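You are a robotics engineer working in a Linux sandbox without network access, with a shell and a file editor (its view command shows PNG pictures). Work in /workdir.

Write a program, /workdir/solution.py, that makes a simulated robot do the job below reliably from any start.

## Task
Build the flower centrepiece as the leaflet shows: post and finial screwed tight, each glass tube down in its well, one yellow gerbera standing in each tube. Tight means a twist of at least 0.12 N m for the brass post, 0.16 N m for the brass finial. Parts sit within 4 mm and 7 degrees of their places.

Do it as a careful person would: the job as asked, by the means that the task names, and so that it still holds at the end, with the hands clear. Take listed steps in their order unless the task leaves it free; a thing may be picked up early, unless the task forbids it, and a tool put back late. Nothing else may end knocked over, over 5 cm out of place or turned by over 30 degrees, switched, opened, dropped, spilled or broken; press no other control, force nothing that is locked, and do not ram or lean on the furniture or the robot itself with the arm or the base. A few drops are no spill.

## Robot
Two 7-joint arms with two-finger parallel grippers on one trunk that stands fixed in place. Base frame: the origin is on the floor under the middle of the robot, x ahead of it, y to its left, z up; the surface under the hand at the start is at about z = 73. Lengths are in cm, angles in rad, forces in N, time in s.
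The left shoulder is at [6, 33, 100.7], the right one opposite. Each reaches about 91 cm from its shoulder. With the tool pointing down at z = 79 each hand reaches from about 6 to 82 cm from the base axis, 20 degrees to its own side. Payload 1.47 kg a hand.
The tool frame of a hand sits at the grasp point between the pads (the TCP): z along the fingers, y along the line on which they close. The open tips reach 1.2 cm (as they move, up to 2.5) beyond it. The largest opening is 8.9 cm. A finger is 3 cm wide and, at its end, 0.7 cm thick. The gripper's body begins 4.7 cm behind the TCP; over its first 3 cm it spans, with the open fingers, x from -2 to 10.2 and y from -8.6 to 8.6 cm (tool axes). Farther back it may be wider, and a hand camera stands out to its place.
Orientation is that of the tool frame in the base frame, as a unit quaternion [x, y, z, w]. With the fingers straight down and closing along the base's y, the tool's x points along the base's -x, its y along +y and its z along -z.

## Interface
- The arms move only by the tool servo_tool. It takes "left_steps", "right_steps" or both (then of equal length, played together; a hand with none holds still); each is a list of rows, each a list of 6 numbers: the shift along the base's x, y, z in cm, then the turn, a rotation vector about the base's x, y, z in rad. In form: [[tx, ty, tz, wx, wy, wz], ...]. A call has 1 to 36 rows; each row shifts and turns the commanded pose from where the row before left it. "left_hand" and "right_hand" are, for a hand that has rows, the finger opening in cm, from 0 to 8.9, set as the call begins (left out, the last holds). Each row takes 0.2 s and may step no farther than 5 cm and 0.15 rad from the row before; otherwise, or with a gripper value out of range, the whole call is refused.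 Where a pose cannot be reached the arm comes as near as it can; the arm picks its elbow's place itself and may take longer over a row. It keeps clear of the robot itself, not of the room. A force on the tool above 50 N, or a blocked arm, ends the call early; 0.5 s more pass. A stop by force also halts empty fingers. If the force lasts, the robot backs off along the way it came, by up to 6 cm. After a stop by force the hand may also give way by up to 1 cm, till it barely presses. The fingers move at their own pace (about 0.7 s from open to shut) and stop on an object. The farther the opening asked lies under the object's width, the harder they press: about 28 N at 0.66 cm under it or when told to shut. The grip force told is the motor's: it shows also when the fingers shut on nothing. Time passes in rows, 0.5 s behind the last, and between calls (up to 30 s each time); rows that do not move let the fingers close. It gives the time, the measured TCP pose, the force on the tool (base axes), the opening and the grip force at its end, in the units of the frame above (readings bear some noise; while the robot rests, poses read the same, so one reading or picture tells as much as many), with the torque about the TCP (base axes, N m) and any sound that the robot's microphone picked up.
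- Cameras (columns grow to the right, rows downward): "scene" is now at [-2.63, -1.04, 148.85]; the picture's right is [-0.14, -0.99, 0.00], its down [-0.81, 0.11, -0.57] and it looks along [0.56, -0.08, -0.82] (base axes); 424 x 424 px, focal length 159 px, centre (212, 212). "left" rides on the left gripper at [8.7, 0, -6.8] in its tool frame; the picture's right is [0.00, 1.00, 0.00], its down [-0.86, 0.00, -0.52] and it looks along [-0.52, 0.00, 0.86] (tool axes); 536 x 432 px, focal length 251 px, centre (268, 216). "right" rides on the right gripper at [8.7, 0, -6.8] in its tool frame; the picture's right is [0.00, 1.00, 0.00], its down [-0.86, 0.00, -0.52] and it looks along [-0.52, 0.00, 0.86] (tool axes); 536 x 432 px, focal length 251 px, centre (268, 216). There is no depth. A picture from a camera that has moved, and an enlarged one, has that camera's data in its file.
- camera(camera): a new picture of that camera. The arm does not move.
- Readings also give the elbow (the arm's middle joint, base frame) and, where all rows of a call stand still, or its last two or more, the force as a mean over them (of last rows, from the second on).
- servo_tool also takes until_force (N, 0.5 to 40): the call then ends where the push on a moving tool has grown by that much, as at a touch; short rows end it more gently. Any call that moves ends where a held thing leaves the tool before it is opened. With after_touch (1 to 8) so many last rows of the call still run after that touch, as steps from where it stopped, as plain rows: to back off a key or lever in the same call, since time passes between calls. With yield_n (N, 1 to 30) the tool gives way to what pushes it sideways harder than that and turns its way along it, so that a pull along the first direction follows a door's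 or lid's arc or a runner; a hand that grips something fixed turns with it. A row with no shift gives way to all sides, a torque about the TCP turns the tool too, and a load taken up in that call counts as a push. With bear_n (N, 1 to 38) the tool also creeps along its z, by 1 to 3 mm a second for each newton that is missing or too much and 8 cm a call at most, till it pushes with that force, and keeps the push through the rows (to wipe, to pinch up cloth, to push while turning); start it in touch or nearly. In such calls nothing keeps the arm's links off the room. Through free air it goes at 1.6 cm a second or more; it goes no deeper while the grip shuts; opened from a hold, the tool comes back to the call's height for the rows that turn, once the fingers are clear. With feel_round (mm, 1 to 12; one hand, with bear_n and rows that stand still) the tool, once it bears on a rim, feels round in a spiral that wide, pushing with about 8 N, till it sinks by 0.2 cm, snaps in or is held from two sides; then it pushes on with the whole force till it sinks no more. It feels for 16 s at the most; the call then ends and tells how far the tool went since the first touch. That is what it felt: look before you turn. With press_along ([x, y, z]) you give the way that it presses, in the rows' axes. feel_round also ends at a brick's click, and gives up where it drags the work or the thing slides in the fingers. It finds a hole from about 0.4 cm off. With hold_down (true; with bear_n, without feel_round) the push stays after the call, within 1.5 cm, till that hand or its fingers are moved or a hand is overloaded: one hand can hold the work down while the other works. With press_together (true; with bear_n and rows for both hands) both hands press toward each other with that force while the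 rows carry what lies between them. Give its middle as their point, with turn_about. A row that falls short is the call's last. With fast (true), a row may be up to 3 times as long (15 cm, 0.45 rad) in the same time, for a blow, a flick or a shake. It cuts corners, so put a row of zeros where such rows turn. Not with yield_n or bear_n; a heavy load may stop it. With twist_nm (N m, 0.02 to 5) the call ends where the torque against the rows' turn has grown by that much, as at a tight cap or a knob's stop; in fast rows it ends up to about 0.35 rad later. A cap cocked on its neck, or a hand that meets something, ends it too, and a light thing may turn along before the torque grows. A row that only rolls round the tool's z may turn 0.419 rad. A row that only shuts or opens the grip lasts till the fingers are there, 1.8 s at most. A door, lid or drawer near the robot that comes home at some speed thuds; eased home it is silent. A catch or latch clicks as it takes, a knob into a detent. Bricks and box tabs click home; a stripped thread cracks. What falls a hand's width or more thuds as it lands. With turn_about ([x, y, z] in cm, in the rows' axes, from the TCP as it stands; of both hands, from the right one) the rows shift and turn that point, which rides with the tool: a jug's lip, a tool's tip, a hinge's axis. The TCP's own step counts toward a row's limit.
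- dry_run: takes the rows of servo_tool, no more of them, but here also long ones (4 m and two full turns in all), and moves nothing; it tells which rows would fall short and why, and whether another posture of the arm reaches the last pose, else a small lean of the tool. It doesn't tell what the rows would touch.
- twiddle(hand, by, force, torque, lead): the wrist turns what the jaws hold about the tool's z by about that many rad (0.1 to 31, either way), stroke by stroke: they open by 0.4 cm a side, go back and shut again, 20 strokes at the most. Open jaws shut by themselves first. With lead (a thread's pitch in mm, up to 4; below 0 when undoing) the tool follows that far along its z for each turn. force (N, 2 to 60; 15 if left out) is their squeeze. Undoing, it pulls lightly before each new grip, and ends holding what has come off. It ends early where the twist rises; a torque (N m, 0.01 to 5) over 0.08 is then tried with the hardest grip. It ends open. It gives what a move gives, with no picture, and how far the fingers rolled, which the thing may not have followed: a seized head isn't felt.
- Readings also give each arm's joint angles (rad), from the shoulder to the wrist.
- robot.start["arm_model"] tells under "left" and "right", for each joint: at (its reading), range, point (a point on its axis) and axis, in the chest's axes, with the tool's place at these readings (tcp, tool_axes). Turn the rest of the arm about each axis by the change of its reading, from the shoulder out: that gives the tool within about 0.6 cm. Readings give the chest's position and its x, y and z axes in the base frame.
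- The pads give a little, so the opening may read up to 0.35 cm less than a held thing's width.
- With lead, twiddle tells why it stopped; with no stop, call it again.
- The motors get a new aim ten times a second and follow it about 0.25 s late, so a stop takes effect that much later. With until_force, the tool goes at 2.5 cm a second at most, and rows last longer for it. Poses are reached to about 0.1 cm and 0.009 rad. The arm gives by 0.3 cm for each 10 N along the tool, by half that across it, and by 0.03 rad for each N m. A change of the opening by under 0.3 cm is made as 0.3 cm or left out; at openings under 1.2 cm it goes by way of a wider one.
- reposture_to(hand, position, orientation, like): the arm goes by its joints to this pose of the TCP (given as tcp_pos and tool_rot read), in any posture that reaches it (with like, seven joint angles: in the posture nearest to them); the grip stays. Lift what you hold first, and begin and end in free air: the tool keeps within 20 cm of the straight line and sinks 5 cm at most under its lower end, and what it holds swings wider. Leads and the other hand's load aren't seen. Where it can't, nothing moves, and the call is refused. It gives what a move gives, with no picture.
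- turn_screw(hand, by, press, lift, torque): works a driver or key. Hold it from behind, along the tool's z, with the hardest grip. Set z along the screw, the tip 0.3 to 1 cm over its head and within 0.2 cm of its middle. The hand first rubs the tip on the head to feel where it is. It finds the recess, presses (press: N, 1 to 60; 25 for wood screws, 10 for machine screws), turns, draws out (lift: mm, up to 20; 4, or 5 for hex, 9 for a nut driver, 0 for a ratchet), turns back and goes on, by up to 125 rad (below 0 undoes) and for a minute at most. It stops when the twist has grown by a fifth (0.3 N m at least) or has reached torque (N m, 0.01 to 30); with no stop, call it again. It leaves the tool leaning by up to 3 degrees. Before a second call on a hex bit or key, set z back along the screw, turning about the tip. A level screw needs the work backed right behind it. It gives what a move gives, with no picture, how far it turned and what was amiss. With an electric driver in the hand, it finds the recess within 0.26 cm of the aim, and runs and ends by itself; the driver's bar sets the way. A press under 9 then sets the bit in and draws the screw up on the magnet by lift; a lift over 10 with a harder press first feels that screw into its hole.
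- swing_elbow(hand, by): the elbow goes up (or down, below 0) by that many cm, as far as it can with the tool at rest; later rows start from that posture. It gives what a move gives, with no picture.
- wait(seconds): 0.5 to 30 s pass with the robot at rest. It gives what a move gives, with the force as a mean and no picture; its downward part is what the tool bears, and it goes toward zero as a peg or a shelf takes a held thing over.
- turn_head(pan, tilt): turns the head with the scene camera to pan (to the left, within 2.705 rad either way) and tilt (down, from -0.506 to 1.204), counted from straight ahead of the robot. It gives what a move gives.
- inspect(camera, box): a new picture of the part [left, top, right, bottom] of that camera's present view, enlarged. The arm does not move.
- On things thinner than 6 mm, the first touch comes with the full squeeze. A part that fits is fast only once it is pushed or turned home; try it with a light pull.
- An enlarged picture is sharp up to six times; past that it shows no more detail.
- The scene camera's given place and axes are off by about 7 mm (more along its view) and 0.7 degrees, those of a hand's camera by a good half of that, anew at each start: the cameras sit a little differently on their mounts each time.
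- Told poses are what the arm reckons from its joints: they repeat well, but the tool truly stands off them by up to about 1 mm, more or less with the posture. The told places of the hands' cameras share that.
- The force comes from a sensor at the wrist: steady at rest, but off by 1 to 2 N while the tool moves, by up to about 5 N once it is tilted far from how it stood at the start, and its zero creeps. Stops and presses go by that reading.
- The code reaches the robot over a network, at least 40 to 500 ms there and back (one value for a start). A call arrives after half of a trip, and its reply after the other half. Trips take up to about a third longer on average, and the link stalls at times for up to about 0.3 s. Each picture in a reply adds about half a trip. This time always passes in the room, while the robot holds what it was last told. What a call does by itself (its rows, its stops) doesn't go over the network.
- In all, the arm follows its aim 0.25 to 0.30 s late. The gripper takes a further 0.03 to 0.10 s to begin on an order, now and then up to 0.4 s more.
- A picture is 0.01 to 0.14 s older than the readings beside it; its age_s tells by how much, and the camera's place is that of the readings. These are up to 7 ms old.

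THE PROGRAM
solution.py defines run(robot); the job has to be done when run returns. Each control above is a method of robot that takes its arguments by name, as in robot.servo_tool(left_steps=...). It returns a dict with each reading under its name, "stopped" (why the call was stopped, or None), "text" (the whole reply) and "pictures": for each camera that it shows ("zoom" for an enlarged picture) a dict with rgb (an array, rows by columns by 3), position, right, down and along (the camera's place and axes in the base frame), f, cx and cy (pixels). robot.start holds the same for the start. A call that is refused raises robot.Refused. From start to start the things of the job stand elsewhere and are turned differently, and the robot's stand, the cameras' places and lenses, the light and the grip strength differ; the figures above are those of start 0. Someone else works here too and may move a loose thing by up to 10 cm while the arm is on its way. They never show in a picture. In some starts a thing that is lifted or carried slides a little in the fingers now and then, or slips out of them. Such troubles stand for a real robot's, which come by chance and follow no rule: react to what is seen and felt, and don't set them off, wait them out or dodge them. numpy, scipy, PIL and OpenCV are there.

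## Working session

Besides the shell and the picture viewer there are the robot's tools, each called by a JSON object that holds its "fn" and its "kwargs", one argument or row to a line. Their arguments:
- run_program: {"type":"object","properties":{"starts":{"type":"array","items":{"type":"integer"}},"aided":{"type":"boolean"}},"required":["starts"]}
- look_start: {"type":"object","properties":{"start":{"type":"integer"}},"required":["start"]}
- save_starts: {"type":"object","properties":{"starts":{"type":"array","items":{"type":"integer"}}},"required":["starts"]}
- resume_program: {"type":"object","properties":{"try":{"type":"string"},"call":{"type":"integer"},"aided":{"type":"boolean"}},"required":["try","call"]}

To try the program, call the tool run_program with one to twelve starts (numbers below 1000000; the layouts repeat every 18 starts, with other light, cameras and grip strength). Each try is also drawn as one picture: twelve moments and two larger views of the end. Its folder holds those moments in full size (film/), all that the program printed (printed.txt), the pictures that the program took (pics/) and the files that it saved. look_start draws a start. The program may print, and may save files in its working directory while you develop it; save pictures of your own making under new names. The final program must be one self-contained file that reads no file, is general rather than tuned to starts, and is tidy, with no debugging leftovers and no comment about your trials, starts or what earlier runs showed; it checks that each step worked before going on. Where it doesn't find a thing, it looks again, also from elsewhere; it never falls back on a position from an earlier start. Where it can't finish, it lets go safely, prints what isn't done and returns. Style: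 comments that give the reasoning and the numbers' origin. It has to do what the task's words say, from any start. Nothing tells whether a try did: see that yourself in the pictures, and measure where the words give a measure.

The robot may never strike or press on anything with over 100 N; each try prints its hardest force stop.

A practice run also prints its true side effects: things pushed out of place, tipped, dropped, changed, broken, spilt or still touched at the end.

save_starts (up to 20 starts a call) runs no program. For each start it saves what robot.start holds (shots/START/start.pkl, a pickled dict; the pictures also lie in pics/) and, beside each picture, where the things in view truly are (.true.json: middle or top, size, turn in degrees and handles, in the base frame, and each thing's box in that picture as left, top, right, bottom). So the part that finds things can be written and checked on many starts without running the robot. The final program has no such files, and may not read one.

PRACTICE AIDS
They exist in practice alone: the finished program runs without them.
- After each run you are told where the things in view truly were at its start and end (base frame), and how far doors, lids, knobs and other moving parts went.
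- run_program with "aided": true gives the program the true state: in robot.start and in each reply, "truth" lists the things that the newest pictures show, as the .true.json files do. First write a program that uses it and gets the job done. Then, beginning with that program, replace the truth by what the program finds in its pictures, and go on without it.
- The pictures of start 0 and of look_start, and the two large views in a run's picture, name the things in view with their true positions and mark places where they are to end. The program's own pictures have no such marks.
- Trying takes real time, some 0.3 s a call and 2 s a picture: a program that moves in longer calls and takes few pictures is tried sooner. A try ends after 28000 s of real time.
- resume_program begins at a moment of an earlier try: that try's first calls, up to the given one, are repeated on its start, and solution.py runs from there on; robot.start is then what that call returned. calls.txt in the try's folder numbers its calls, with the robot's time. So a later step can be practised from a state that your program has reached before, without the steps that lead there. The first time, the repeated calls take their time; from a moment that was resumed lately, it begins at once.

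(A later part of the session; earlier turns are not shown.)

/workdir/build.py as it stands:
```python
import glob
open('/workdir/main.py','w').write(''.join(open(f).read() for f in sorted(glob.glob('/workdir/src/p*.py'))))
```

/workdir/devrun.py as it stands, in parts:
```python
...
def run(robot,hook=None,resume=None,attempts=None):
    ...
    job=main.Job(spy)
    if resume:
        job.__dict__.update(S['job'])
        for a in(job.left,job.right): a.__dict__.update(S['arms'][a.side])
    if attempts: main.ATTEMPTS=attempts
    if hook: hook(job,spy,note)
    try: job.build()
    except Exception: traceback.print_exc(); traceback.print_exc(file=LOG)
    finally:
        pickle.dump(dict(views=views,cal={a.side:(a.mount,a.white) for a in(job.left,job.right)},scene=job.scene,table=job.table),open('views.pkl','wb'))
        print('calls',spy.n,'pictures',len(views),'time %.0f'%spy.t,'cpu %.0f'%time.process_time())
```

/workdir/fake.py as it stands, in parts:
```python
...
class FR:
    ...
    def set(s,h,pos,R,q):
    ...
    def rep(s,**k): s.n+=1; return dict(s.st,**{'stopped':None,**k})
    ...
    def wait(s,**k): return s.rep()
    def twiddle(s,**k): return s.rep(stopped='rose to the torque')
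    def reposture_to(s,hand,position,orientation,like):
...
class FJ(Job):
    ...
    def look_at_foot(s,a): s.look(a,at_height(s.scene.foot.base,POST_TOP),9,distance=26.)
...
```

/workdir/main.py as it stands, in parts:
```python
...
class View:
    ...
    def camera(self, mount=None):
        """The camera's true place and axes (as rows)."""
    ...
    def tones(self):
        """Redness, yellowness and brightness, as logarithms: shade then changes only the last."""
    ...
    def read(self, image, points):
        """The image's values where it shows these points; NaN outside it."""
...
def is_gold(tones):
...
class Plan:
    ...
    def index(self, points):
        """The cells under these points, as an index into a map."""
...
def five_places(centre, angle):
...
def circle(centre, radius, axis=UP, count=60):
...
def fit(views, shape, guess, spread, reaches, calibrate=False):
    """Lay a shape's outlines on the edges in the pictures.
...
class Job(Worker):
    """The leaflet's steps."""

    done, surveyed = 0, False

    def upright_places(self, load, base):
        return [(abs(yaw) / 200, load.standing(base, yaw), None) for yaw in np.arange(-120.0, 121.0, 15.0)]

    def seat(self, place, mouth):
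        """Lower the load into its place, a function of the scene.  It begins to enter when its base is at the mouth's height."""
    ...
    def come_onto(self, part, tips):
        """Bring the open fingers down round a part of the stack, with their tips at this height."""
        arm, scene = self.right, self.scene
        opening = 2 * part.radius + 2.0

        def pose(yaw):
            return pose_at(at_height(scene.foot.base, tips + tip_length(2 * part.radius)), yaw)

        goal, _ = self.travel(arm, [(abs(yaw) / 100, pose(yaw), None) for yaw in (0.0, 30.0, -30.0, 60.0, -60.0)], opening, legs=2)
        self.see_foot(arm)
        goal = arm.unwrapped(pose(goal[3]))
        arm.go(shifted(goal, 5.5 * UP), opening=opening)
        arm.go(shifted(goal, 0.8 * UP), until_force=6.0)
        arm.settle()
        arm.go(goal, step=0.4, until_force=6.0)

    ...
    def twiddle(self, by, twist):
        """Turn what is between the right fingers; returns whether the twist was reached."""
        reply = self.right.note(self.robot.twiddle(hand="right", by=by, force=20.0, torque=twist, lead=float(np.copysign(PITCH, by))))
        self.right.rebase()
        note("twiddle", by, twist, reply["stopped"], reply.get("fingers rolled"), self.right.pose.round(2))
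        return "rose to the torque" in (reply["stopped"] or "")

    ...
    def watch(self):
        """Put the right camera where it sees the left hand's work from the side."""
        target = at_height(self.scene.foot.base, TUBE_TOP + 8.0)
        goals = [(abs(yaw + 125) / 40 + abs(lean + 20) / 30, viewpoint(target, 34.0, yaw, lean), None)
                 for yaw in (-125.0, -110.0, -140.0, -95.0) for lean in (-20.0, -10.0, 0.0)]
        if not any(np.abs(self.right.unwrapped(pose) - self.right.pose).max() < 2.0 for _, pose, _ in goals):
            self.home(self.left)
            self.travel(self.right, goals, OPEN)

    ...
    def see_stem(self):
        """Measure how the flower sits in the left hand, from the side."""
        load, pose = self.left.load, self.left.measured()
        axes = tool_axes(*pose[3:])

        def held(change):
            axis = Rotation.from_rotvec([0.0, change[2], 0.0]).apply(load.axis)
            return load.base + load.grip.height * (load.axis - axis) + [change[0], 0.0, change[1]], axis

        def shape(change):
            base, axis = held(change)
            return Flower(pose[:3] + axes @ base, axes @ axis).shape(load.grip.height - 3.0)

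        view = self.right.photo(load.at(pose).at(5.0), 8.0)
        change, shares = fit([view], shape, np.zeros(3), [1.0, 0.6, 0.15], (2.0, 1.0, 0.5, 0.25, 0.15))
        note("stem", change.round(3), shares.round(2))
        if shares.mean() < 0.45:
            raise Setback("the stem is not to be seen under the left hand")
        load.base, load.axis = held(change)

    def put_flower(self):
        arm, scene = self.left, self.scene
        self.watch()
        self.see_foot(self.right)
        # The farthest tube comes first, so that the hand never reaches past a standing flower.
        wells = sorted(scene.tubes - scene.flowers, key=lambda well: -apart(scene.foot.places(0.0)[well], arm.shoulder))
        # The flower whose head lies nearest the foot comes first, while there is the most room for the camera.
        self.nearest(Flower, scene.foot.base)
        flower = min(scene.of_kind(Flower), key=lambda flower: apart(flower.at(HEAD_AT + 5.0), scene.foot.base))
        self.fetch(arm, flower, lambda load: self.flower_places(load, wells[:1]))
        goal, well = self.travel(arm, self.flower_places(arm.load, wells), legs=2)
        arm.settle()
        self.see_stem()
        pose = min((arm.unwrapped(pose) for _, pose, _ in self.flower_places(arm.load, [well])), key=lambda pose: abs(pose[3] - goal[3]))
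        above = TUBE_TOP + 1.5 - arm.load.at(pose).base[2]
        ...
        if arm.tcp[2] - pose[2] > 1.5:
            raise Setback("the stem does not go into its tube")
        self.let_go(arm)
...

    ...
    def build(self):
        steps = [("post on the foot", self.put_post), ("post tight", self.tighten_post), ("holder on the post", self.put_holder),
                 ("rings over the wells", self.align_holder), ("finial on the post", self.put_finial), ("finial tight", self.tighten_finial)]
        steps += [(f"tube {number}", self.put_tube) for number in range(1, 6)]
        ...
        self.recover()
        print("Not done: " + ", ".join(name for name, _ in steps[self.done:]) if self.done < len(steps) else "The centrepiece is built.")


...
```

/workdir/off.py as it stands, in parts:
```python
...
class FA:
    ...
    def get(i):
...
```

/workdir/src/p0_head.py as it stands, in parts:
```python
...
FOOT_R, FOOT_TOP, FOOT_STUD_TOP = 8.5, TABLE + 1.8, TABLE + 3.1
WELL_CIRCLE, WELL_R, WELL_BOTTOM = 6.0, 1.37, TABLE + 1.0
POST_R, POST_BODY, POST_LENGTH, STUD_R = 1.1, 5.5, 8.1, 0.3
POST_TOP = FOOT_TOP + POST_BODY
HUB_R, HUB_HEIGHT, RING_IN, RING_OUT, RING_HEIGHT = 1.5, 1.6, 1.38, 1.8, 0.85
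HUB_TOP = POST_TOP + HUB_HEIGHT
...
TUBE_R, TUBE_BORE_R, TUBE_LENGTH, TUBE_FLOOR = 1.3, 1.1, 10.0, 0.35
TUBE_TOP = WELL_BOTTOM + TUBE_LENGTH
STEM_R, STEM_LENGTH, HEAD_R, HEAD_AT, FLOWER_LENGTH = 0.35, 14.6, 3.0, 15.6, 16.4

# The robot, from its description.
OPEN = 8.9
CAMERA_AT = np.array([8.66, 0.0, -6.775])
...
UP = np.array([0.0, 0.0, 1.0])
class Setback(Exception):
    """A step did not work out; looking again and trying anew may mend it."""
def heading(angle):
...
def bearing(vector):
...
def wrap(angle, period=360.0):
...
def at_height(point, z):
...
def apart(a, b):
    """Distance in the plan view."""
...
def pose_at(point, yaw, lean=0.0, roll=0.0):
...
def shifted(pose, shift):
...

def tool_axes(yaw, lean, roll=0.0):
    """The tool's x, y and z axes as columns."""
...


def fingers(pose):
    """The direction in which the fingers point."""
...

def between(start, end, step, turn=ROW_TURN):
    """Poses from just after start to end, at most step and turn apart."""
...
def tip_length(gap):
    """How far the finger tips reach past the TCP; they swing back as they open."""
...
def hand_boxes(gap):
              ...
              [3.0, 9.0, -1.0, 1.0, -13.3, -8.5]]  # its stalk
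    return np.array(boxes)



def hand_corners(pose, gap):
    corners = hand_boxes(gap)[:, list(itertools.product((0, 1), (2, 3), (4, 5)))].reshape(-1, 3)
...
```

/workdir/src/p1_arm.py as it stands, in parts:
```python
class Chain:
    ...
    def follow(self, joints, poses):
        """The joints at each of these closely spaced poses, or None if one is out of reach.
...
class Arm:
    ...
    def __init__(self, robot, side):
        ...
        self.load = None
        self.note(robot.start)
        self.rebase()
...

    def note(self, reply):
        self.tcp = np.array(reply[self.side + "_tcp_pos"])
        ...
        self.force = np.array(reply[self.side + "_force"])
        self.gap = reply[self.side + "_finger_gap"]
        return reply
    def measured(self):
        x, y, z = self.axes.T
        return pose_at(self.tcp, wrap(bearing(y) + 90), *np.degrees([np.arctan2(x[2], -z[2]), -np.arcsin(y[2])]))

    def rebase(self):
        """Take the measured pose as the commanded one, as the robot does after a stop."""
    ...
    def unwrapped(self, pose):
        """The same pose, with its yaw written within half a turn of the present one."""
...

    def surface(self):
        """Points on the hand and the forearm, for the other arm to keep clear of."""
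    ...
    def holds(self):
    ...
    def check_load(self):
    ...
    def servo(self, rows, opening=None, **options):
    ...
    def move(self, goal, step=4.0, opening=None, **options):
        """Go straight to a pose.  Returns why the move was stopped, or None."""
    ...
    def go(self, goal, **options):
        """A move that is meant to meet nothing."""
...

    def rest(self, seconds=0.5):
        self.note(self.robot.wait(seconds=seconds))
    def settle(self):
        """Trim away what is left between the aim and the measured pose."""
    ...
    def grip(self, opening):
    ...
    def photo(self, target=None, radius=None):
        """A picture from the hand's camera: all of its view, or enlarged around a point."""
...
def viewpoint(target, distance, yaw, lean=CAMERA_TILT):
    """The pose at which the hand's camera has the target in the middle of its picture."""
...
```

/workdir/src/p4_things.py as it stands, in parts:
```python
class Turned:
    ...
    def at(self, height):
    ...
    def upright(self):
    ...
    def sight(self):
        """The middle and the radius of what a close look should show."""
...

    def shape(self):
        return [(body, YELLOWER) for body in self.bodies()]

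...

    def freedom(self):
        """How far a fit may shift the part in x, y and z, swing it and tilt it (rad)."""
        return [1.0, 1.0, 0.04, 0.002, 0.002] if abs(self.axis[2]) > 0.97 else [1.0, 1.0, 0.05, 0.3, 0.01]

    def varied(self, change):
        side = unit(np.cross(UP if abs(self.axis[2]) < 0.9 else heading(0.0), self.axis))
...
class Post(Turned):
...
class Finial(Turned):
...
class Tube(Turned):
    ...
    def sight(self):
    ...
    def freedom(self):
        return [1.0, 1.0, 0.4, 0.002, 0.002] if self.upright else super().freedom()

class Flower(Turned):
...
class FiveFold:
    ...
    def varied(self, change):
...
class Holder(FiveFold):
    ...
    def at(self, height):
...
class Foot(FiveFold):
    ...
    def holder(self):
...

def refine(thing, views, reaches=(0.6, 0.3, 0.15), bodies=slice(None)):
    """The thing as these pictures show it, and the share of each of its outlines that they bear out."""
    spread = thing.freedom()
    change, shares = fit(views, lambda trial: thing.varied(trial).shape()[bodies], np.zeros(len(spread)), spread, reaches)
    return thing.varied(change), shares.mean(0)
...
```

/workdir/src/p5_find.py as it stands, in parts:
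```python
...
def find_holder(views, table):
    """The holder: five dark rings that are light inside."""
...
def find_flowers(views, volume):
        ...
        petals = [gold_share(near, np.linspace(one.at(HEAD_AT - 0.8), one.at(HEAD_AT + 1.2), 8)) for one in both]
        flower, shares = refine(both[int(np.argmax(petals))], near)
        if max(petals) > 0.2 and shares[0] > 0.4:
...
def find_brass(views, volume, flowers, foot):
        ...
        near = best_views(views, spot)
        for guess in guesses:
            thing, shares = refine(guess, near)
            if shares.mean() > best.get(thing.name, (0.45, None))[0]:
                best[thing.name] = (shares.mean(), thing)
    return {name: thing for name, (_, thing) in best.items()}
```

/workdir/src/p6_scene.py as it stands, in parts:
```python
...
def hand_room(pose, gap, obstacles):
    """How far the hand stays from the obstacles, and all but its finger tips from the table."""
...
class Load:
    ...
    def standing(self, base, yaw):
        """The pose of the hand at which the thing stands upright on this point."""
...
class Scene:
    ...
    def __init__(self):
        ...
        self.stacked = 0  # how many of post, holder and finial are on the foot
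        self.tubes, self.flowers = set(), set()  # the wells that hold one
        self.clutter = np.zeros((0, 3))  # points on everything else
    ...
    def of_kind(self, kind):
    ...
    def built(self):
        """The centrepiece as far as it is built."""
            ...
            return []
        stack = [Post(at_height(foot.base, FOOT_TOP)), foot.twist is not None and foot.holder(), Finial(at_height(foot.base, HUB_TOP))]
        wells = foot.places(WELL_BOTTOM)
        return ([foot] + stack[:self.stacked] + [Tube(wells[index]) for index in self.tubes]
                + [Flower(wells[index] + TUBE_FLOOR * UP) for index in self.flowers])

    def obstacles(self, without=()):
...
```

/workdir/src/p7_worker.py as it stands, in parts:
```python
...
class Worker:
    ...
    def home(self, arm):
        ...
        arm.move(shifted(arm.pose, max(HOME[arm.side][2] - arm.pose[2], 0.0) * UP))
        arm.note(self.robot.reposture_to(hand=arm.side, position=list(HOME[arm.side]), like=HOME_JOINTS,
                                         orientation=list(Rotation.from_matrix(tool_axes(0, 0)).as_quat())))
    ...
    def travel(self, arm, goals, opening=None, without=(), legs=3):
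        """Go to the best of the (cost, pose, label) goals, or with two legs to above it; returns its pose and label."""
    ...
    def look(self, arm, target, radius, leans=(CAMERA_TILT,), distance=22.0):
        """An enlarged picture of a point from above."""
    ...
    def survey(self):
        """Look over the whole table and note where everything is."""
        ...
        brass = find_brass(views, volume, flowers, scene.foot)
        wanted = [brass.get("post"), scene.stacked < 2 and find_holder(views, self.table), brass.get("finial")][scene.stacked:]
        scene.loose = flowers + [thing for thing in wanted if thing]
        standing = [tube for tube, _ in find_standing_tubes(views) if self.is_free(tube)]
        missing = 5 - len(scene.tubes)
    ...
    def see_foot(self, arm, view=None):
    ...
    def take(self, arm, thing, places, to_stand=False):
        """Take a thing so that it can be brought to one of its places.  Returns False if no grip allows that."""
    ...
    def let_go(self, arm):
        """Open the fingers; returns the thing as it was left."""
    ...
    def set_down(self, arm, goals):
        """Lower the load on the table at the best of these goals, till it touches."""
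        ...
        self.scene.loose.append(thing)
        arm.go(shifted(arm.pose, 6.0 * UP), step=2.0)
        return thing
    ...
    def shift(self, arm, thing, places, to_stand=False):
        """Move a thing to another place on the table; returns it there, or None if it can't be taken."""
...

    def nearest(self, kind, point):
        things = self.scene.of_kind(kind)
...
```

```bash
cd /workdir && python3 - <<'E'
import re
def sub(f,a,b,n=1):
    s=open(f).read(); assert a in s,(f,a); open(f,'w').write(s.replace(a,b,n))
H='src/p0_head.py'
sub(H,'''def fingers(pose):''','''def pose_of(point, axes):
    x, y, z = axes.T
    return pose_at(point, wrap(bearing(y) + 90), *np.degrees([np.arctan2(x[2], -z[2]), -np.arcsin(y[2])]))


def tipped(pose, pivot, axis):
    """The pose turned about a point by as much as the axis is from upright."""
    turn = Rotation.from_rotvec(np.cross(UP, axis)).as_matrix()
    return pose_of(pivot + turn @ (pose[:3] - pivot), turn @ tool_axes(*pose[3:]))


def fingers(pose):''')
sub(H,'''    return np.array(boxes)



def''','''    return np.array(boxes)


def''')
sub(H,'''
# The robot, from its description.''','''# A stem let go upright topples and its end kicks out, till it leans by 8 degrees.
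# Leant nearly onto the rim first, it keeps its end in the middle.
FLOWER_LEAN = 3.2

# The robot, from its description.''')
A='src/p1_arm.py'
sub(A,'''        x, y, z = self.axes.T
        return pose_at(self.tcp, wrap(bearing(y) + 90), *np.degrees([np.arctan2(x[2], -z[2]), -np.arcsin(y[2])]))
''','''        return pose_of(self.tcp, self.axes)
''')
sub(A,'''        self.gap = reply[''','''        self.torque = np.array(reply[self.side + "_torque"])
        self.gap = reply[''')
s=open(A).read().replace('self.note(','self.update(').replace('def note(self','def update(self'); open(A,'w').write(s)
T='src/p4_things.py'
sub(T,'''        return [1.0, 1.0, 0.04, 0.002, 0.002] if abs(self.axis[2]) > 0.97 else [1.0, 1.0, 0.05, 0.3, 0.01]
''','''        return [1.0, 1.0, 0.005, 0.001 if self.upright else 0.3, 0.001]
''')
sub(T,'''"""How far a fit may shift the part in x, y and z, swing it and tilt it (rad)."""''','''"""How far a fit may shift the part in x, y and z, swing it and tilt it (rad).

        One picture tells little of the distance, so the height and the tilt are held.
        """''')
sub(T,'''        return [1.0, 1.0, 0.4, 0.002, 0.002] if self.upright else super().freedom()''','''        """The sharp rim does tell its height: the tube may stand on the table, in the stand or in a well."""
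        return [1.0, 1.0, 0.4, 0.001, 0.001] if self.upright else super().freedom()''')
sub(T,'''
    def freedom(self):
        return [1.0, 1.0, 0.5, 0.2, 0.1]
''','')
sub(T,'''    def shape(self):
        """The top's rim,''','''    def tube(self, index):
        """A tube as it stands in a well, led by its ring."""
        well = self.places(WELL_BOTTOM)[index]
        return Tube(well, self.holder().places(POST_TOP + RING_HEIGHT / 2)[index] - well)

    def flower(self, index):
        """A flower as it stands in a tube, leaning outward and so away from the others."""
        tube, outward = self.tube(index), heading(self.angle + 72.0 * index)
        return Flower(tube.at(TUBE_FLOOR), tube.axis + np.radians(FLOWER_LEAN) * outward)

    def shape(self):
        """The top's rim,''')
sub(T,'''def refine(thing, views, reaches=(0.6, 0.3, 0.15), bodies=slice(None)):''','''def refine(thing, views, reaches=(0.6, 0.3, 0.15), spread=None):''')
sub(T,'''    spread = thing.freedom()
    change, shares = fit(views, lambda trial: thing.varied(trial).shape()[bodies], np.zeros(len(spread)), spread, reaches)''','''    spread = spread or thing.freedom()
    change, shares = fit(views, lambda trial: thing.varied(trial).shape(), np.zeros(len(spread)), spread, reaches)''')
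F='src/p5_find.py'
sub(F,'''refine(both[int(np.argmax(petals))], near)''','''refine(both[int(np.argmax(petals))], near, spread=[1.0, 1.0, 0.5, 0.2, 0.1])''')
sub(F,'''        for guess in guesses:
            thing, shares = refine(guess, near)
            if shares.mean() > best.get(thing.name, (0.45, None))[0]:
                best[thing.name] = (shares.mean(), thing)
''','''        thing, shares = max((refine(guess, near) for guess in guesses), key=lambda fitted: fitted[1].mean())
        if shares.mean() > best.get(thing.name, (0.45, None))[0]:
            best[thing.name] = (shares.mean(), thing)
''')
S='src/p6_scene.py'
sub(S,'''        self.tubes, self.flowers = set(), set()''','''        self.fast = 0  # how many of them are screwed or clamped tight
        self.tubes, self.flowers = set(), set()''')
sub(S,'''        stack = [Post(at_height(foot.base, FOOT_TOP)), foot.twist is not None and foot.holder(), Finial(at_height(foot.base, HUB_TOP))]
        wells = foot.places(WELL_BOTTOM)
        return ([foot] + stack[:self.stacked] + [Tube(wells[index]) for index in self.tubes]
                + [Flower(wells[index] + TUBE_FLOOR * UP) for index in self.flowers])
''','''        stack = [Post(at_height(foot.base, FOOT_TOP)), self.stacked > 1 and foot.holder(),
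                 Finial(at_height(foot.base, HUB_TOP))]
        return ([foot] + stack[:self.stacked] + [foot.tube(index) for index in self.tubes]
                + [foot.flower(index) for index in self.flowers])
''')
W='src/p7_worker.py'
s=open(W).read().replace('arm.note(','arm.update('); open(W,'w').write(s)
sub(W,'''        wanted = [brass.get("post"), scene.stacked < 2 and find_holder(views, self.table), brass.get("finial")][scene.stacked:]
        scene.loose = flowers + [thing for thing in wanted if thing]
''','''        parts = [brass.get("post"), find_holder(views, self.table), brass.get("finial")]
        # A part that lies about has come off the stack.
        scene.stacked = next((index for index in range(scene.fast, scene.stacked) if parts[index]), scene.stacked)
        if scene.stacked < 2:
            scene.foot.twist = None
        scene.loose = flowers + [thing for thing in parts[scene.stacked:] if thing]
''')
E
cat > src/p8_job.py <<'E'


# Twists in N m, as the wrist feels them.  The post's thread stiffens to about 0.21 and then meets a stop.
# It must go right onto that stop, or the finial would turn it on, and the holder's rings with it.
# The finial gets nearly twice the task's least.
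FIRST_TWIST, POST_TWIST, FINIAL_TWIST = 0.06, 0.27, 0.3
LEAST_TWIST = {"post": 0.12, "finial": 0.16}
TWIST_NOISE = 0.04
PITCH = 1.0  # mm; both threads
# How far a part slides onto its stud before the thread begins.
POST_SLIDE, FINIAL_SLIDE = 0.9, 0.4
ATTEMPTS, MOST_SETBACKS = 5, 20  # in a row, and in all


class Job(Worker):
    """The leaflet's steps."""

    surveyed = checked = False

    def upright_places(self, load, base, axis=UP):
        return [(abs(yaw) / 200, tipped(load.standing(base, yaw), base, axis), None)
                for yaw in np.arange(-120.0, 121.0, 15.0)]

    def seat(self, places, mouth):
        """Lower the right hand's load into its place, which it begins to enter at the mouth's height."""
        arm = self.right
        self.travel(arm, places(arm.load), legs=2)
        self.see_foot(arm)
        pose = arm.nearest(places(arm.load))
        placed = arm.load.at(pose)
        arm.go(shifted(pose, (arm.pose[2] - pose[2]) * UP + (mouth + 1.2 - placed.base[2]) * placed.axis * [1, 1, 0]))
        arm.go(shifted(pose, (mouth + 1.2 - placed.base[2]) * placed.axis), step=2.0)
        arm.settle()
        for _ in range(3):
            touched = arm.move(shifted(arm.pose, (pose[2] - 0.6 - arm.pose[2]) * placed.axis), step=0.4, until_force=4.0)
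            arm.rest()
            note("seat", bool(touched), (arm.tcp - pose[:3]).round(2), arm.force)
            arm.check_load()
            if arm.tcp[2] - pose[2] < 0.25:
                break
            reply = arm.servo([[0] * 6] * 3, bear_n=6.0, feel_round=4.0, press_along=[0.0, 0.0, -1.0])
            arm.rebase()
            note("feel", reply["stopped"], (arm.tcp - pose[:3]).round(2), arm.force)
            arm.check_load()
            if arm.tcp[2] - pose[2] < 0.25:
                break
        if not touched or abs(arm.tcp[2] - pose[2]) > 0.3:
            raise Setback(f"the {placed.name} does not go into its place")
        self.let_go(arm)

    def put_on(self, kind, places, mouth):
        self.fetch(self.right, kind, places)
        self.seat(places, mouth)
        self.scene.stacked += 1
        if kind is Holder:
            self.scene.foot.twist = 0.0
        self.right.rise(6.0)

    def put_post(self):
        def places(load):
            return self.upright_places(load, at_height(self.scene.foot.base, FOOT_STUD_TOP - POST_SLIDE))

        self.put_on(Post, places, FOOT_STUD_TOP)

    def put_holder(self):
        def places(load):
            foot = self.scene.foot
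            aligned = foot.angle - load.thing.angle + load.taken_at[3] + 72.0 * np.arange(5)
            return [(abs(wrap(yaw)) / 200, load.standing(at_height(foot.base, POST_TOP), yaw), None) for yaw in aligned]

        self.put_on(Holder, places, FOOT_TOP + POST_LENGTH)
        self.align_holder()

    def put_finial(self):
        def places(load):
            return self.upright_places(load, at_height(self.scene.foot.base, FOOT_TOP + POST_LENGTH - FINIAL_SLIDE))

        self.put_on(Finial, places, FOOT_TOP + POST_LENGTH)

    def come_onto(self, part, tips):
        """Bring the open fingers down round a part of the stack, with their tips at this height."""
        arm, scene = self.right, self.scene
        opening = 2 * part.radius + 2.0

        def goals():
            point = at_height(scene.foot.base, tips + tip_length(2 * part.radius))
            return [(abs(yaw) / 100, pose_at(point, yaw), None) for yaw in (0.0, 30.0, -30.0, 60.0, -60.0)]

        self.travel(arm, goals(), opening, legs=2)
        self.see_foot(arm)
        goal = arm.nearest(goals())
        arm.go(shifted(goal, 5.5 * UP), opening=opening)
        arm.go(shifted(goal, 0.8 * UP), until_force=6.0)
        arm.settle()
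        arm.go(goal, step=0.4, until_force=6.0)

    def lift_off(self, part):
        self.right.grip(2 * part.radius + 2.0)
        self.right.rise(6.0)

    def twiddle(self, by, twist):
        """Turn what is between the right fingers by so many rad; returns whether the twist was reached first."""
        arm = self.right
        reply = arm.update(self.robot.twiddle(hand=arm.side, by=by, torque=twist, lead=float(np.copysign(PITCH, by))))
        arm.rebase()
        note("twiddle", by, twist, reply["stopped"], reply.get("fingers rolled"), arm.pose.round(2))
        return "rose to the torque" in (reply["stopped"] or "")

    def run_down(self, part):
        """Run a part down its thread, some 25 to 40 rad, till it begins to bind."""
        if not any(self.twiddle(31.0, FIRST_TWIST) for _ in range(4)):
            self.lift_off(part)
            raise Setback(f"the {part.name} does not take on its thread")

    def wrench(self, part, twist):
        """Turn a part on with the hardest grip, in small steps, feeling the twist at rest after each."""
        arm = self.right
        if not arm.chain.follow(arm.joints, between(arm.pose, turned_by(arm.pose, -60.0), 1.0)):
            arm.go(turned_by(arm.pose, 70.0), opening=2 * part.radius + 2.0)
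        arm.rest()
        zero, felt = arm.torque[2], []
        if abs(arm.grip(0.0) - 2 * part.radius) > 0.45:
            self.lift_off(part)
            raise Setback(f"the {part.name} is not between the fingers")
        # The thread binds within 45 degrees.  A weak grip slips before the full twist, which does no harm.
        while len(felt) < 18 and sum(one > twist for one in felt) < 2:
            arm.go(turned_by(arm.pose, -3.0))
            arm.rest()
            felt.append(arm.torque[2] - zero)
        note("wrench", np.round(felt, 2), arm.force)
        self.lift_off(part)
        return sorted(felt)[-2] > LEAST_TWIST[part.name] + TWIST_NOISE

    def tighten_post(self):
        for _ in range(3):
            self.come_onto(Post, FOOT_TOP + 2.4)
            self.run_down(Post)
            if self.wrench(Post, POST_TWIST):
                self.scene.fast = 1
                return
        raise Setback("the post does not come tight")

    def align_holder(self):
        """Turn the loose holder till its rings are over the wells."""
        arm = self.right
        for _ in range(3):
            if abs(self.look_at_holder()) < 1.0:
                return
            self.come_onto(Holder, POST_TOP + RING_HEIGHT + 0.2)
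            arm.grip(0.0)
            arm.go(turned_by(arm.pose, -self.scene.foot.twist))
            self.scene.foot.twist = 0.0
            self.lift_off(Holder)

    def tighten_finial(self):
        # The rings are checked while the finial barely binds: undoing it once it is tight would undo the post.
        for last in (False, False, False, True):
            self.come_onto(Finial, HUB_TOP + 1.1)
            self.run_down(Finial)
            self.lift_off(Finial)
            aligned = abs(self.look_at_holder()) < 1.6
            self.come_onto(Finial, HUB_TOP + 0.7)
            if not aligned and not last:
                self.twiddle(-1.5, FINIAL_TWIST)
                self.lift_off(Finial)
                self.align_holder()
            elif self.wrench(Finial, FINIAL_TWIST):
                self.scene.fast = 3
                self.look_at_holder()
                return
        raise Setback("the finial does not come tight")

    def look_at_holder(self):
        """Measure the foot and the holder on it from above; returns how far the rings are turned from the wells."""
        foot = self.scene.foot
        view = self.look(self.right, at_height(foot.base, POST_TOP), FOOT_R + 0.5, distance=26.0)
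        # The holder may have turned by more than a fit can follow: first find its dark spokes.
        brightness, hub = view.tones()[..., 2].copy(), at_height(foot.base, POST_TOP + RING_HEIGHT)
        foot.twist = min(np.arange(-36.0, 36.0, 4.0), key=lambda twist: np.nanmean(
            view.read(brightness, np.linspace(hub, five_places(hub, foot.angle + twist), 12)[4:8])))
        self.see_foot(self.right, view)
        return self.scene.foot.twist

    def put_tube(self):
        arm, scene = self.right, self.scene
        well = min(set(range(5)) - scene.tubes)

        def places(load):
            tube = scene.foot.tube(well)
            return self.upright_places(load, tube.base, tube.axis)

        self.fetch(arm, Tube, places)
        self.seat(places, POST_TOP + RING_HEIGHT)
        scene.tubes.add(well)
        arm.rise(6.0)
        place = scene.foot.tube(well)
        tube, shares = refine(place, [arm.photo(*place.sight())])
        note("tube in well", (tube.at(TUBE_LENGTH) - place.at(TUBE_LENGTH)).round(2), shares.round(2))
        if shares.mean() < 0.4 or tube.base[2] > WELL_BOTTOM + 0.4:
            scene.tubes.remove(well)
            raise Setback("the tube is not seen down in its well")

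    def watch(self):
        """Put the right camera where it sees the left hand's work from the side."""
        target = at_height(self.scene.foot.base, TUBE_TOP + 8.0)
        goals = [(abs(yaw + 125) / 40 + abs(lean + 20) / 30, viewpoint(target, 34.0, yaw, lean), None)
                 for yaw in (-125.0, -110.0, -140.0, -95.0) for lean in (-20.0, -10.0, 0.0)]
        if not any(np.abs(self.right.unwrapped(pose) - self.right.pose).max() < 2.0 for _, pose, _ in goals):
            self.home(self.left)
            self.travel(self.right, goals, OPEN)

    def flower_places(self, load, wells):
        """Poses with the stem upright and as deep in a tube as the fingers allow."""
        goals, obstacles = [], self.obstacles(self.left)
        for rank, well in enumerate(wells):
            flower = self.scene.foot.flower(well)
            for way in np.arange(-95.0, 16.0, 5.0):  # of the fingers; these keep the hand side on to the right camera
                pose = load.standing(flower.base, way + load.grip.turn)
                pose = shifted(pose, max(TUBE_TOP + 0.42 - hand_corners(pose, 0.0)[:16, 2].min(), 0.0) * UP)
                leant = tipped(pose, flower.base, flower.axis)
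                if all(hand_room(shifted(leant, -back * fingers(leant)), load.grip.opening, obstacles) > 0.2
                       for back in (0.0, 3.0, 6.5)):
                    goals.append((3.0 * rank + abs(way + 40) / 80, pose, well))
        return goals

    def see_stem(self):
        """Measure how the flower sits in the left hand, from the side."""
        load, pose = self.left.load, self.left.measured()
        axes = tool_axes(*pose[3:])

        def held(change):
            axis = Rotation.from_rotvec([0.0, change[2], 0.0]).apply(load.axis)
            return load.base + load.grip.height * (load.axis - axis) + [change[0], 0.0, change[1]], axis

        def shape(change):
            base, axis = held(change)
            return Flower(pose[:3] + axes @ base, axes @ axis).shape(load.grip.height - 3.0)

        view = self.right.photo(load.at(pose).at(5.0), 8.0)
        change, shares = fit([view], shape, np.zeros(3), [1.0, 0.6, 0.15], (2.0, 1.0, 0.5, 0.25, 0.15))
        note("stem", change.round(3), shares.round(2))
        if shares.mean() < 0.45:
            raise Setback("the stem is not to be seen under the left hand")
        load.base, load.axis = held(change)

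    def put_flower(self):
        arm, scene = self.left, self.scene
        self.watch()
        self.see_foot(self.right)
        # The farthest tube comes first, so that the hand never reaches past a standing flower.
        wells = sorted(scene.tubes - scene.flowers, key=lambda well: -apart(scene.foot.tube(well).base, arm.shoulder))
        self.fetch(arm, Flower, lambda load: self.flower_places(load, wells[:1]))
        _, well = self.travel(arm, self.flower_places(arm.load, wells), legs=2)
        arm.settle()
        self.see_stem()
        pose = arm.nearest(self.flower_places(arm.load, [well]))
        above = TUBE_TOP + 1.5 - arm.load.at(pose).base[2]
        arm.go(shifted(pose, (arm.pose[2] - pose[2]) * UP))
        arm.go(shifted(pose, above * UP), step=2.0)
        arm.settle()
        stopped = arm.move(pose, step=0.5, until_force=4.0)
        note("plant", stopped, (arm.tcp - pose[:3]).round(2), pose.round(1), arm.force)
        arm.check_load()
        if arm.tcp[2] - pose[2] > 2.5:
            raise Setback("the stem does not go into its tube")
        flower = scene.foot.flower(well)
        arm.move(arm.unwrapped(tipped(arm.pose, flower.base, flower.axis)), step=0.2, until_force=3.0)
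        self.let_go(arm)
        scene.flowers.add(well)
        arm.go(shifted(arm.pose, -6.5 * fingers(arm.pose)), step=1.0)
        self.home(arm)
        self.see_heads(self.right.photo(at_height(scene.foot.base, WELL_BOTTOM + HEAD_AT), 12.0), [well])

    def see_heads(self, view, wells):
        """Check that a flower's head stands over each of these tubes."""
        gold = is_gold(view.tones()).astype(np.float32)
        for well in wells:
            head = self.scene.foot.tube(well).at(TUBE_FLOOR + HEAD_AT + 0.4)
            share = np.nanmean(view.read(gold, np.concatenate([circle(head, radius) for radius in (1.0, 1.6, 2.2)])))
            note("head", well, round(float(share), 2))
            if not share > 0.55:
                self.scene.flowers.remove(well)
        if not self.scene.flowers >= set(wells):
            raise Setback("a tube has no flower standing in it")

    def last_look(self):
        self.home(self.left)
        view = self.look(self.right, at_height(self.scene.foot.base, WELL_BOTTOM + HEAD_AT), 12.0, distance=26.0)
        self.see_heads(view, range(5))
        self.checked = True

    def clear_hands(self):
        """Put back what the hands hold and move them out of the way."""
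        for arm in (self.left, self.right):
            arm.rest()
            arm.rebase()
            if arm.load and arm.holds():
                self.set_down(arm, [(0.0, arm.load.taken_at, None)])
            arm.load = None
            self.home(arm)

    def to_do(self):
        """The names and the methods of the steps that are left, in the leaflet's order."""
        scene = self.scene
        steps = [(scene.stacked < 1, "post on the foot", self.put_post),
                 (scene.fast < 1, "post tight", self.tighten_post),
                 (scene.stacked < 2, "holder on the post", self.put_holder),
                 (scene.stacked < 3, "finial on the post", self.put_finial),
                 (scene.fast < 3, "finial tight", self.tighten_finial)]
        steps += [(len(scene.tubes) < count, f"tube {count}", self.put_tube) for count in range(1, 6)]
        steps += [(len(scene.flowers) < count, f"flower {count}", self.put_flower) for count in range(1, 6)]
        steps += [(not self.checked, "last look", self.last_look)]
        return [(name, step) for left, name, step in steps if left]

    def build(self):
        in_a_row = setbacks = 0
        while self.to_do() and in_a_row < ATTEMPTS and setbacks < MOST_SETBACKS:
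            try:
                if not self.surveyed:
                    self.clear_hands()
                    self.survey()
                    self.surveyed = True
                name, step = self.to_do()[0]
                note("STEP", name)
                step()
                in_a_row = 0
            except (Setback, self.robot.Refused) as setback:
                print(f"Setback: {setback}.")
                in_a_row, setbacks, self.surveyed = in_a_row + 1, setbacks + 1, False
        self.clear_hands()
        left = [name for name, _ in self.to_do()]
        print(f"Not done: {', '.join(left)}." if left else "The centrepiece is built.")


def note(*words):
    pass


def run(robot):
    Job(robot).build()
E
python3 - <<'E'
def sub(f,a,b,n=1):
    s=open(f).read(); assert a in s,(f,a); open(f,'w').write(s.replace(a,b,n))
sub('/workdir/src/p0_head.py','''def tool_axes(''','''def turned_by(pose, yaw):
    return pose + [0.0, 0.0, 0.0, yaw, 0.0, 0.0]


def tool_axes(''')
A='/workdir/src/p1_arm.py'
sub(A,'''    def surface(self):''','''    def nearest(self, goals):
        """The pose of that (cost, pose, label) goal to which the hand has the least to turn."""
        if not goals:
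            raise Setback(f"the {self.side} hand has no room at its goal")
        return min((self.unwrapped(pose) for _, pose, _ in goals), key=lambda pose: abs(pose[3] - self.pose[3]))

    def surface(self):''')
sub(A,'''    def rest(self''','''    def rise(self, by):
        self.go(shifted(self.pose, by * UP), step=2.0)

    def rest(self''')
W='/workdir/src/p7_worker.py'
s=open(W).read()
s=s.replace("arm.go(shifted(arm.pose, 6.0 * UP), step=2.0)","arm.rise(6.0)")
i=s.index('    def nearest(self, kind')
s=s[:i]+'''    def in_order(self, kind):
        """The loose things of a kind, those nearest the foot first: they would be the most in the way later."""
        foot = self.scene.foot
        things = self.scene.of_kind(kind)
        if not things:
            raise Setback(f"no loose {kind.name} is to be seen")
        if kind is Flower:  # what counts is the room beyond the head, which the camera needs
            return sorted(things, key=lambda flower: apart(flower.at(HEAD_AT + 5.0), foot.base))
        return sorted(things, key=lambda thing: (not thing.upright, apart(thing.base, foot.base)))

    def fetch(self, arm, kind, places):
        """Take a part for one of its places, first standing it up or clearing the room round it if need be."""
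        laid = False
        for _ in range(6):
            if any(self.take(arm, thing, places) for thing in self.in_order(kind) if thing.upright or kind is Flower):
                return
            if kind is not Flower and not self.in_order(kind)[-1].upright:
                if self.shift(arm, self.in_order(kind)[-1], self.standing_places, to_stand=True):
                    continue
                if not laid and self.shift(arm, self.in_order(kind)[-1], self.lying_places):
                    laid = True
                    continue
            middle = self.in_order(kind)[-1].middle
            others = sorted((tube for tube in self.scene.of_kind(Tube) if tube.upright), key=lambda tube: apart(tube.base, middle))
            if not any(self.shift(arm, tube, self.standing_places) for tube in others if 0.0 < apart(tube.base, middle) < 14.0):
                break
        raise Setback(f"there is no room to take the {kind.name}")
'''
open(W,'w').write(s)
E
python3 build.py; cat fake.py | head -80
```

```text
"""Offline kinematic rehearsal of the job with the surveyed scenes."""
from off import *
import main, copy, warnings; warnings.simplefilter('ignore')
ST=pickle.load(open('shots/0/start.pkl','rb'))
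def ik(chain,q,pos,R):
    for _ in range(200):
        tcp,tool,pts,ax=chain.forward(q); e=np.r_[(pos-tcp)/100,Rotation.from_matrix(R@tool.T).as_rotvec()]
        if abs(e).max()<2e-4: break
        J=np.r_[np.cross(ax,tcp-pts).T/100,ax.T]; d=J.T@np.linalg.solve(J@J.T+1e-4*np.eye(6),e); q=q+d*min(1,.2/abs(d).max())
    return q
class FR:
    def __init__(s):
        s.start=ST; s.st={k:v for k,v in ST.items() if k.startswith(('left_','right_'))}; s.ch={h:Chain(ST,h) for h in('left','right')}; s.n=0
    def set(s,h,pos,R,q):
        s.st[h+'_tcp_pos']=pos; s.st[h+'_tool_rot']=Rotation.from_matrix(R).as_quat(); s.st[h+'_joint angles']=q
    def rep(s,**k): s.n+=1; return dict(s.st,**{'stopped':None,**k})
    def servo_tool(s,**k):
        for h in('left','right'):
            if h+'_steps' in k:
                pos=np.array(s.st[h+'_tcp_pos']); R=Rotation.from_quat(s.st[h+'_tool_rot']).as_matrix(); q=np.array(s.st[h+'_joint angles'])
                for r in k[h+'_steps']:
                    assert np.linalg.norm(r[:3])<=5 and np.linalg.norm(r[3:])<=.15,r
                    pos=pos+r[:3]; R=Rotation.from_rotvec(r[3:]).as_matrix()@R; q=ik(s.ch[h],q,pos,R)
                s.set(h,pos,R,q)
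                if h+'_hand' in k: s.st[h+'_finger_gap']=k[h+'_hand'] or s.width
        return s.rep()
    def wait(s,**k): return s.rep()
    def twiddle(s,**k): return s.rep(stopped='rose to the torque')
    def reposture_to(s,hand,position,orientation,like):
        R=Rotation.from_quat(orientation).as_matrix(); s.set(hand,np.array(position),R,ik(s.ch[hand],np.array(like),np.array(position),R)); return s.rep()
class FJ(Job):
    def __init__(s,n):
        super().__init__(FR()); s.n=n
        for a in(s.left,s.right): a.photo=lambda *a,**k:None
    def survey(s):
        if s.surveys: raise SystemExit
        s.surveys=1
        F,things,plan,bare,h=pickle.load(open(f'scenes/{s.n}.pkl','rb')); s.scene.foot=F; s.scene.loose=things
        class V: pass
        V.plan=plan; V.ground=lambda t:(bare,h); s.map_clutter(V)
    def see(s,t,v): s.robot.width=2*t.radius; return t
    def see_foot(s,a,v=None): pass
    def look_at_foot(s,a): s.look(a,at_height(s.scene.foot.base,POST_TOP),9,distance=26.)
    def see_stem(s): pass
def note(*w):
    if w[0]=='grip': out.append('%s(%.1f,%d,%d,%d)'%(w[1][:2],w[2][0],*w[2][2:5]))
    if w[0]=='plant': out.append('>%d'%w[3][3])
    if w[0]=='set down': out.append('v')
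main.note=note
if __name__=='__main__':
  for n in ([int(a) for a in sys.argv[1:]] or starts()[:18]):
    out=[]; t=time.time(); j=FJ(n)
    try: j.build()
    except SystemExit: pass
    print(n,' '.join(out),'t=%.0f calls=%d'%(time.time()-t,j.robot.n),flush=True)
```

```bash
cd /workdir && python3 - <<'E'
def sub(f,a,b,n=1):
    s=open(f).read(); assert a in s,(f,a); open(f,'w').write(s.replace(a,b,n))
J='src/p8_job.py'
sub(J,'''        arm.go(shifted(pose, (arm.pose[2] - pose[2]) * UP + (mouth + 1.2 - placed.base[2]) * placed.axis * [1, 1, 0]))
''','')
sub(J,'FOOT_TOP + 2.4)','FOOT_TOP + 3.0)')
F='fake.py'
sub(F,"class FR:\n","class FR:\n    Refused=KeyError\n")
sub(F,"    def look_at_foot(s,a): s.look(a,at_height(s.scene.foot.base,POST_TOP),9,distance=26.)","    def look_at_holder(s): s.look(s.right,at_height(s.scene.foot.base,POST_TOP),9,distance=26.); return 0\n    def see_heads(s,v,w): pass\n    def wrench(s,p,t): s.lift_off(p); return True")
sub(F,"main.note=note","main.note=note; main.refine=lambda t,v:(t,np.ones(1))")
sub(F,"        return s.rep()\n    def wait","                if k.get('until_force')==4.0 and h=='right': s.st[h+'_tcp_pos']=pos+[0,0,.6]; return s.rep(stopped='touch')\n        return s.rep()\n    def wait")
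E
(timeout 560 python3 fake.py 18 19 20 21 22 23 24 25 26 > f1.txt 2>&1 &  sleep 2; timeout 560 python3 fake.py 27 28 29 30 31 32 33 34 35 > f2.txt 2>&1; wait); cat f1.txt f2.txt | sed -E 's/(tu\(7.6,0,0,0\) )+/tu.. /g' | cut -c1-330
```

```text
The centrepiece is built.
18 po(3.0,180,45,0) v po(3.0,0,0,0) ho(1.1,0,0,0) fi(1.1,0,0,0) tu.. fl(12.1,180,9,0) >175 fl(11.9,0,-18,0) >-60 fl(11.9,0,-18,0) >-35 fl(11.9,0,-18,0) >-50 fl(12.1,180,9,0) >-215 t=6 calls=265
The centrepiece is built.
19 po(3.0,0,45,0) v po(2.2,0,-25,0) v po(3.0,0,0,0) ho(1.1,0,0,0) fi(1.1,0,0,0) tu.. tu(5.0,180,0,0) v tu(6.5,180,45,0) v tu.. fl(11.9,180,18,0) >120 fl(11.9,0,-18,0) >-35 fl(12.3,0,0,0) >-80 fl(11.9,0,-18,0) >-40 fl(12.1,0,-9,0) >-25 t=7 calls=319
The centrepiece is built.
20 po(2.8,0,0,0) v po(3.0,180,45,0) v po(3.0,0,0,0) ho(1.1,0,0,0) fi(1.1,75,0,0) tu.. tu(7.6,-45,0,0) tu.. fl(12.1,0,-9,0) >-35 fl(11.9,0,-18,0) >-40 fl(12.3,0,0,12) >-20 fl(11.9,0,-18,0) >-35 fl(12.1,0,-9,0) >-35 t=6 calls=285
The centrepiece is built.
21 po(3.0,180,55,0) v po(3.0,0,0,0) ho(1.1,0,0,0) fi(1.1,0,0,0) tu.. fl(12.1,0,-9,0) >-35 fl(11.9,180,18,0) >130 fl(11.9,0,-18,0) >-40 fl(11.9,0,-18,0) >-35 fl(11.9,0,-18,0) >-40 t=5 calls=264
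The centrepiece is built.
22 po(4.5,180,-15,0) v po(3.0,180,45,0) v po(3.0,0,0,0) ho(1.1,0,0,0) fi(1.1,60,0,0) tu.. fl(12.1,0,-9,0) >-10 fl(11.9,0,-18,0) >-65 fl(11.9,0,-18,0) >-40 fl(12.1,0,-9,0) >-30 fl(11.9,0,-18,0) >-40 t=6 calls=285
The centrepiece is built.
23 po(2.8,0,0,0) v po(3.0,180,45,0) v po(3.0,0,0,0) ho(1.1,0,0,0) fi(1.1,0,0,0) tu.. tu(7.9,0,10,0) tu.. fl(12.1,0,-9,0) >-65 fl(11.9,0,-18,12) >-35 fl(12.1,0,-9,0) >-65 fl(11.9,0,-18,0) >-35 fl(12.1,180,9,0) >135 t=8 calls=285
The centrepiece is built.
24 po(2.2,0,-25,0) v po(3.3,0,10,0) ho(1.1,0,0,0) fi(1.1,30,0,0) tu.. fl(11.9,0,-18,0) >-60 fl(11.9,0,-18,0) >-35 fl(11.9,0,-18,0) >-30 fl(12.3,0,0,0) >-25 fl(11.9,0,-18,0) >-40 t=7 calls=265
The centrepiece is built.
25 po(2.8,180,0,0) v tu.. v tu.. v po(2.2,0,-25,0) v po(3.0,0,0,0) ho(1.1,0,0,0) fi(1.1,0,0,0) tu.. fl(12.1,180,9,0) >155 fl(12.1,0,-9,22) >-55 fl(11.9,0,-18,0) >-40 fl(11.9,0,-18,0) >-35 fl(11.9,0,-18,0) >-40 t=7 calls=318
The centrepiece is built.
26 tu.. v po(2.8,0,0,0) v po(3.0,180,45,0) v po(3.0,-15,0,0) ho(1.1,0,0,0) fi(1.1,-15,0,0) tu.. fl(12.1,180,9,0) >145 fl(12.1,0,-9,12) >-65 fl(11.9,0,-18,0) >-40 fl(11.9,0,-18,0) >-30 fl(11.9,0,-18,0) >-35 t=8 calls=307
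The centrepiece is built.
27 po(3.5,180,15,0) v po(2.2,180,45,0) v po(3.0,0,0,0) ho(1.1,0,0,0) fi(1.1,0,0,0) tu.. fl(12.1,0,-9,0) >-50 fl(11.9,0,-18,0) >-30 fl(11.9,0,-18,0) >-65 fl(12.1,0,-9,0) >-30 fl(12.1,0,-9,0) >-35 t=6 calls=285
The centrepiece is built.
28 po(2.8,0,0,0) v po(3.0,180,45,0) v po(3.0,0,0,0) ho(1.1,0,0,0) fi(1.1,-60,0,0) tu.. tu(4.3,0,15,0) v tu(6.5,180,45,0) v tu.. fl(12.1,0,-9,0) >-15 fl(11.9,0,-18,0) >-45 fl(12.1,0,-9,12) >-45 fl(11.9,0,-18,0) >-40 fl(11.9,0,-18,0) >-40 t=7 calls=321
The centrepiece is built.
29 po(3.0,0,-35,0) v po(3.5,0,20,0) ho(1.2,0,6,0) fi(1.1,0,0,0) tu.. tu(8.2,0,20,0) tu.. fl(11.9,180,18,0) >150 fl(11.9,0,-18,22) >-40 fl(11.9,0,-18,0) >-40 fl(11.9,0,-18,0) >-30 fl(11.9,0,-18,0) >-35 t=13 calls=265
The centrepiece is built.
30 po(2.0,180,-15,0) v tu.. v po(3.0,0,-35,0) v po(3.0,0,0,0) ho(1.1,0,0,0) fi(1.1,0,0,0) tu.. tu(7.6,-45,0,0) tu(7.6,-75,0,0) tu.. fl(11.9,180,18,0) >120 fl(12.1,0,-9,12) >-50 fl(11.9,0,-18,0) >-40 fl(11.9,0,-18,0) >-40 fl(11.9,0,-18,0) >-35 t=8 calls=300
The centrepiece is built.
31 po(3.0,180,55,0) v po(3.0,0,0,0) ho(1.1,0,0,0) fi(1.1,-60,0,0) tu.. fl(11.9,0,-18,0) >-30 fl(11.9,0,-18,0) >-35 fl(11.9,0,-18,0) >-35 fl(11.9,0,-18,0) >-40 fl(12.1,0,-9,0) >-40 t=5 calls=263
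The centrepiece is built.
32 po(2.8,0,0,0) v po(3.0,180,45,0) v po(3.0,0,0,0) ho(1.1,0,0,0) fi(1.1,75,0,0) tu(7.9,30,10,0) tu(8.2,30,20,0) tu.. fl(12.1,180,9,0) >160 fl(11.9,0,-18,0) >-55 fl(11.9,0,-18,12) >-70 fl(11.9,0,-18,0) >-30 fl(12.1,0,-9,0) >-25 t=10 calls=284
The centrepiece is built.
33 po(3.0,0,-25,0) v po(3.0,0,0,0) ho(1.1,0,0,0) fi(1.1,0,0,0) tu.. fl(12.1,0,-9,0) >-30 fl(11.9,0,-18,0) >-35 fl(12.1,0,-9,0) >-35 fl(11.9,0,-18,0) >-40 fl(11.9,0,-18,0) >-40 t=6 calls=264
Setback: no loose flower is to be seen.
34 po(3.0,0,-35,0) v po(3.0,0,0,0) ho(1.1,0,0,0) fi(1.1,0,0,0) tu.. fl(11.9,180,18,0) >140 fl(11.9,0,-18,12) >-45 fl(11.9,0,-18,0) >-40 fl(11.9,0,-18,0) >-30 t=5 calls=243
The centrepiece is built.
35 po(3.0,0,-25,0) v po(3.0,-15,0,0) ho(1.1,0,0,0) fi(1.1,-15,0,0) tu.. tu(7.9,0,10,0) tu.. fl(11.9,0,-18,0) >-25 fl(12.3,0,0,0) >-95 fl(11.9,0,-18,0) >-40 fl(11.9,0,-18,0) >-30 fl(11.9,0,-18,0) >-35 t=7 calls=265
```

```bash
cd /workdir && cat > solution.py <<'E'
import sys; sys.path.insert(0,'/workdir')
import devrun
def run(robot): devrun.run(robot, attempts=2)
E
python3 - <<'E'
s=open('/workdir/devrun.py').read()
s=s.replace("""    finally:
""","""    finally:
        if spy.truth:
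            try: report(robot,job)
            except Exception: traceback.print_exc(file=LOG)
""")
s+='''
def report(robot,job):
    T=robot.camera(camera='right')['truth']+robot.camera(camera='scene')['truth']
    seen=[]
    for t in T:
        if any(k in t['name'] for k in('foot','holder','glass','gerbera','post','finial')) and not any(t['centre']==u['centre'] and t['name']==u['name'] for u in seen): seen.append(t)
    F=[t for t in seen if 'foot' in t['name']][0]; c=np.array(F['centre'][:2])
    print('END',' '.join('%s r%.1f z%.1f y%d t%d;'%(t['name'].split()[-1][:3],np.linalg.norm(np.array(t['centre'][:2])-c),t['centre'][2],(t['yaw']-F['yaw']+36)%72-36 if 'holder' in t['name'] else (t['yaw']-F['yaw']+180)%360-180,t['tilt']) for t in sorted(seen,key=lambda t:t['name'])),file=LOG,flush=True)
'''
open('/workdir/devrun.py','w').write(s)
E
python3 build.py
```

```text
(no output)
```

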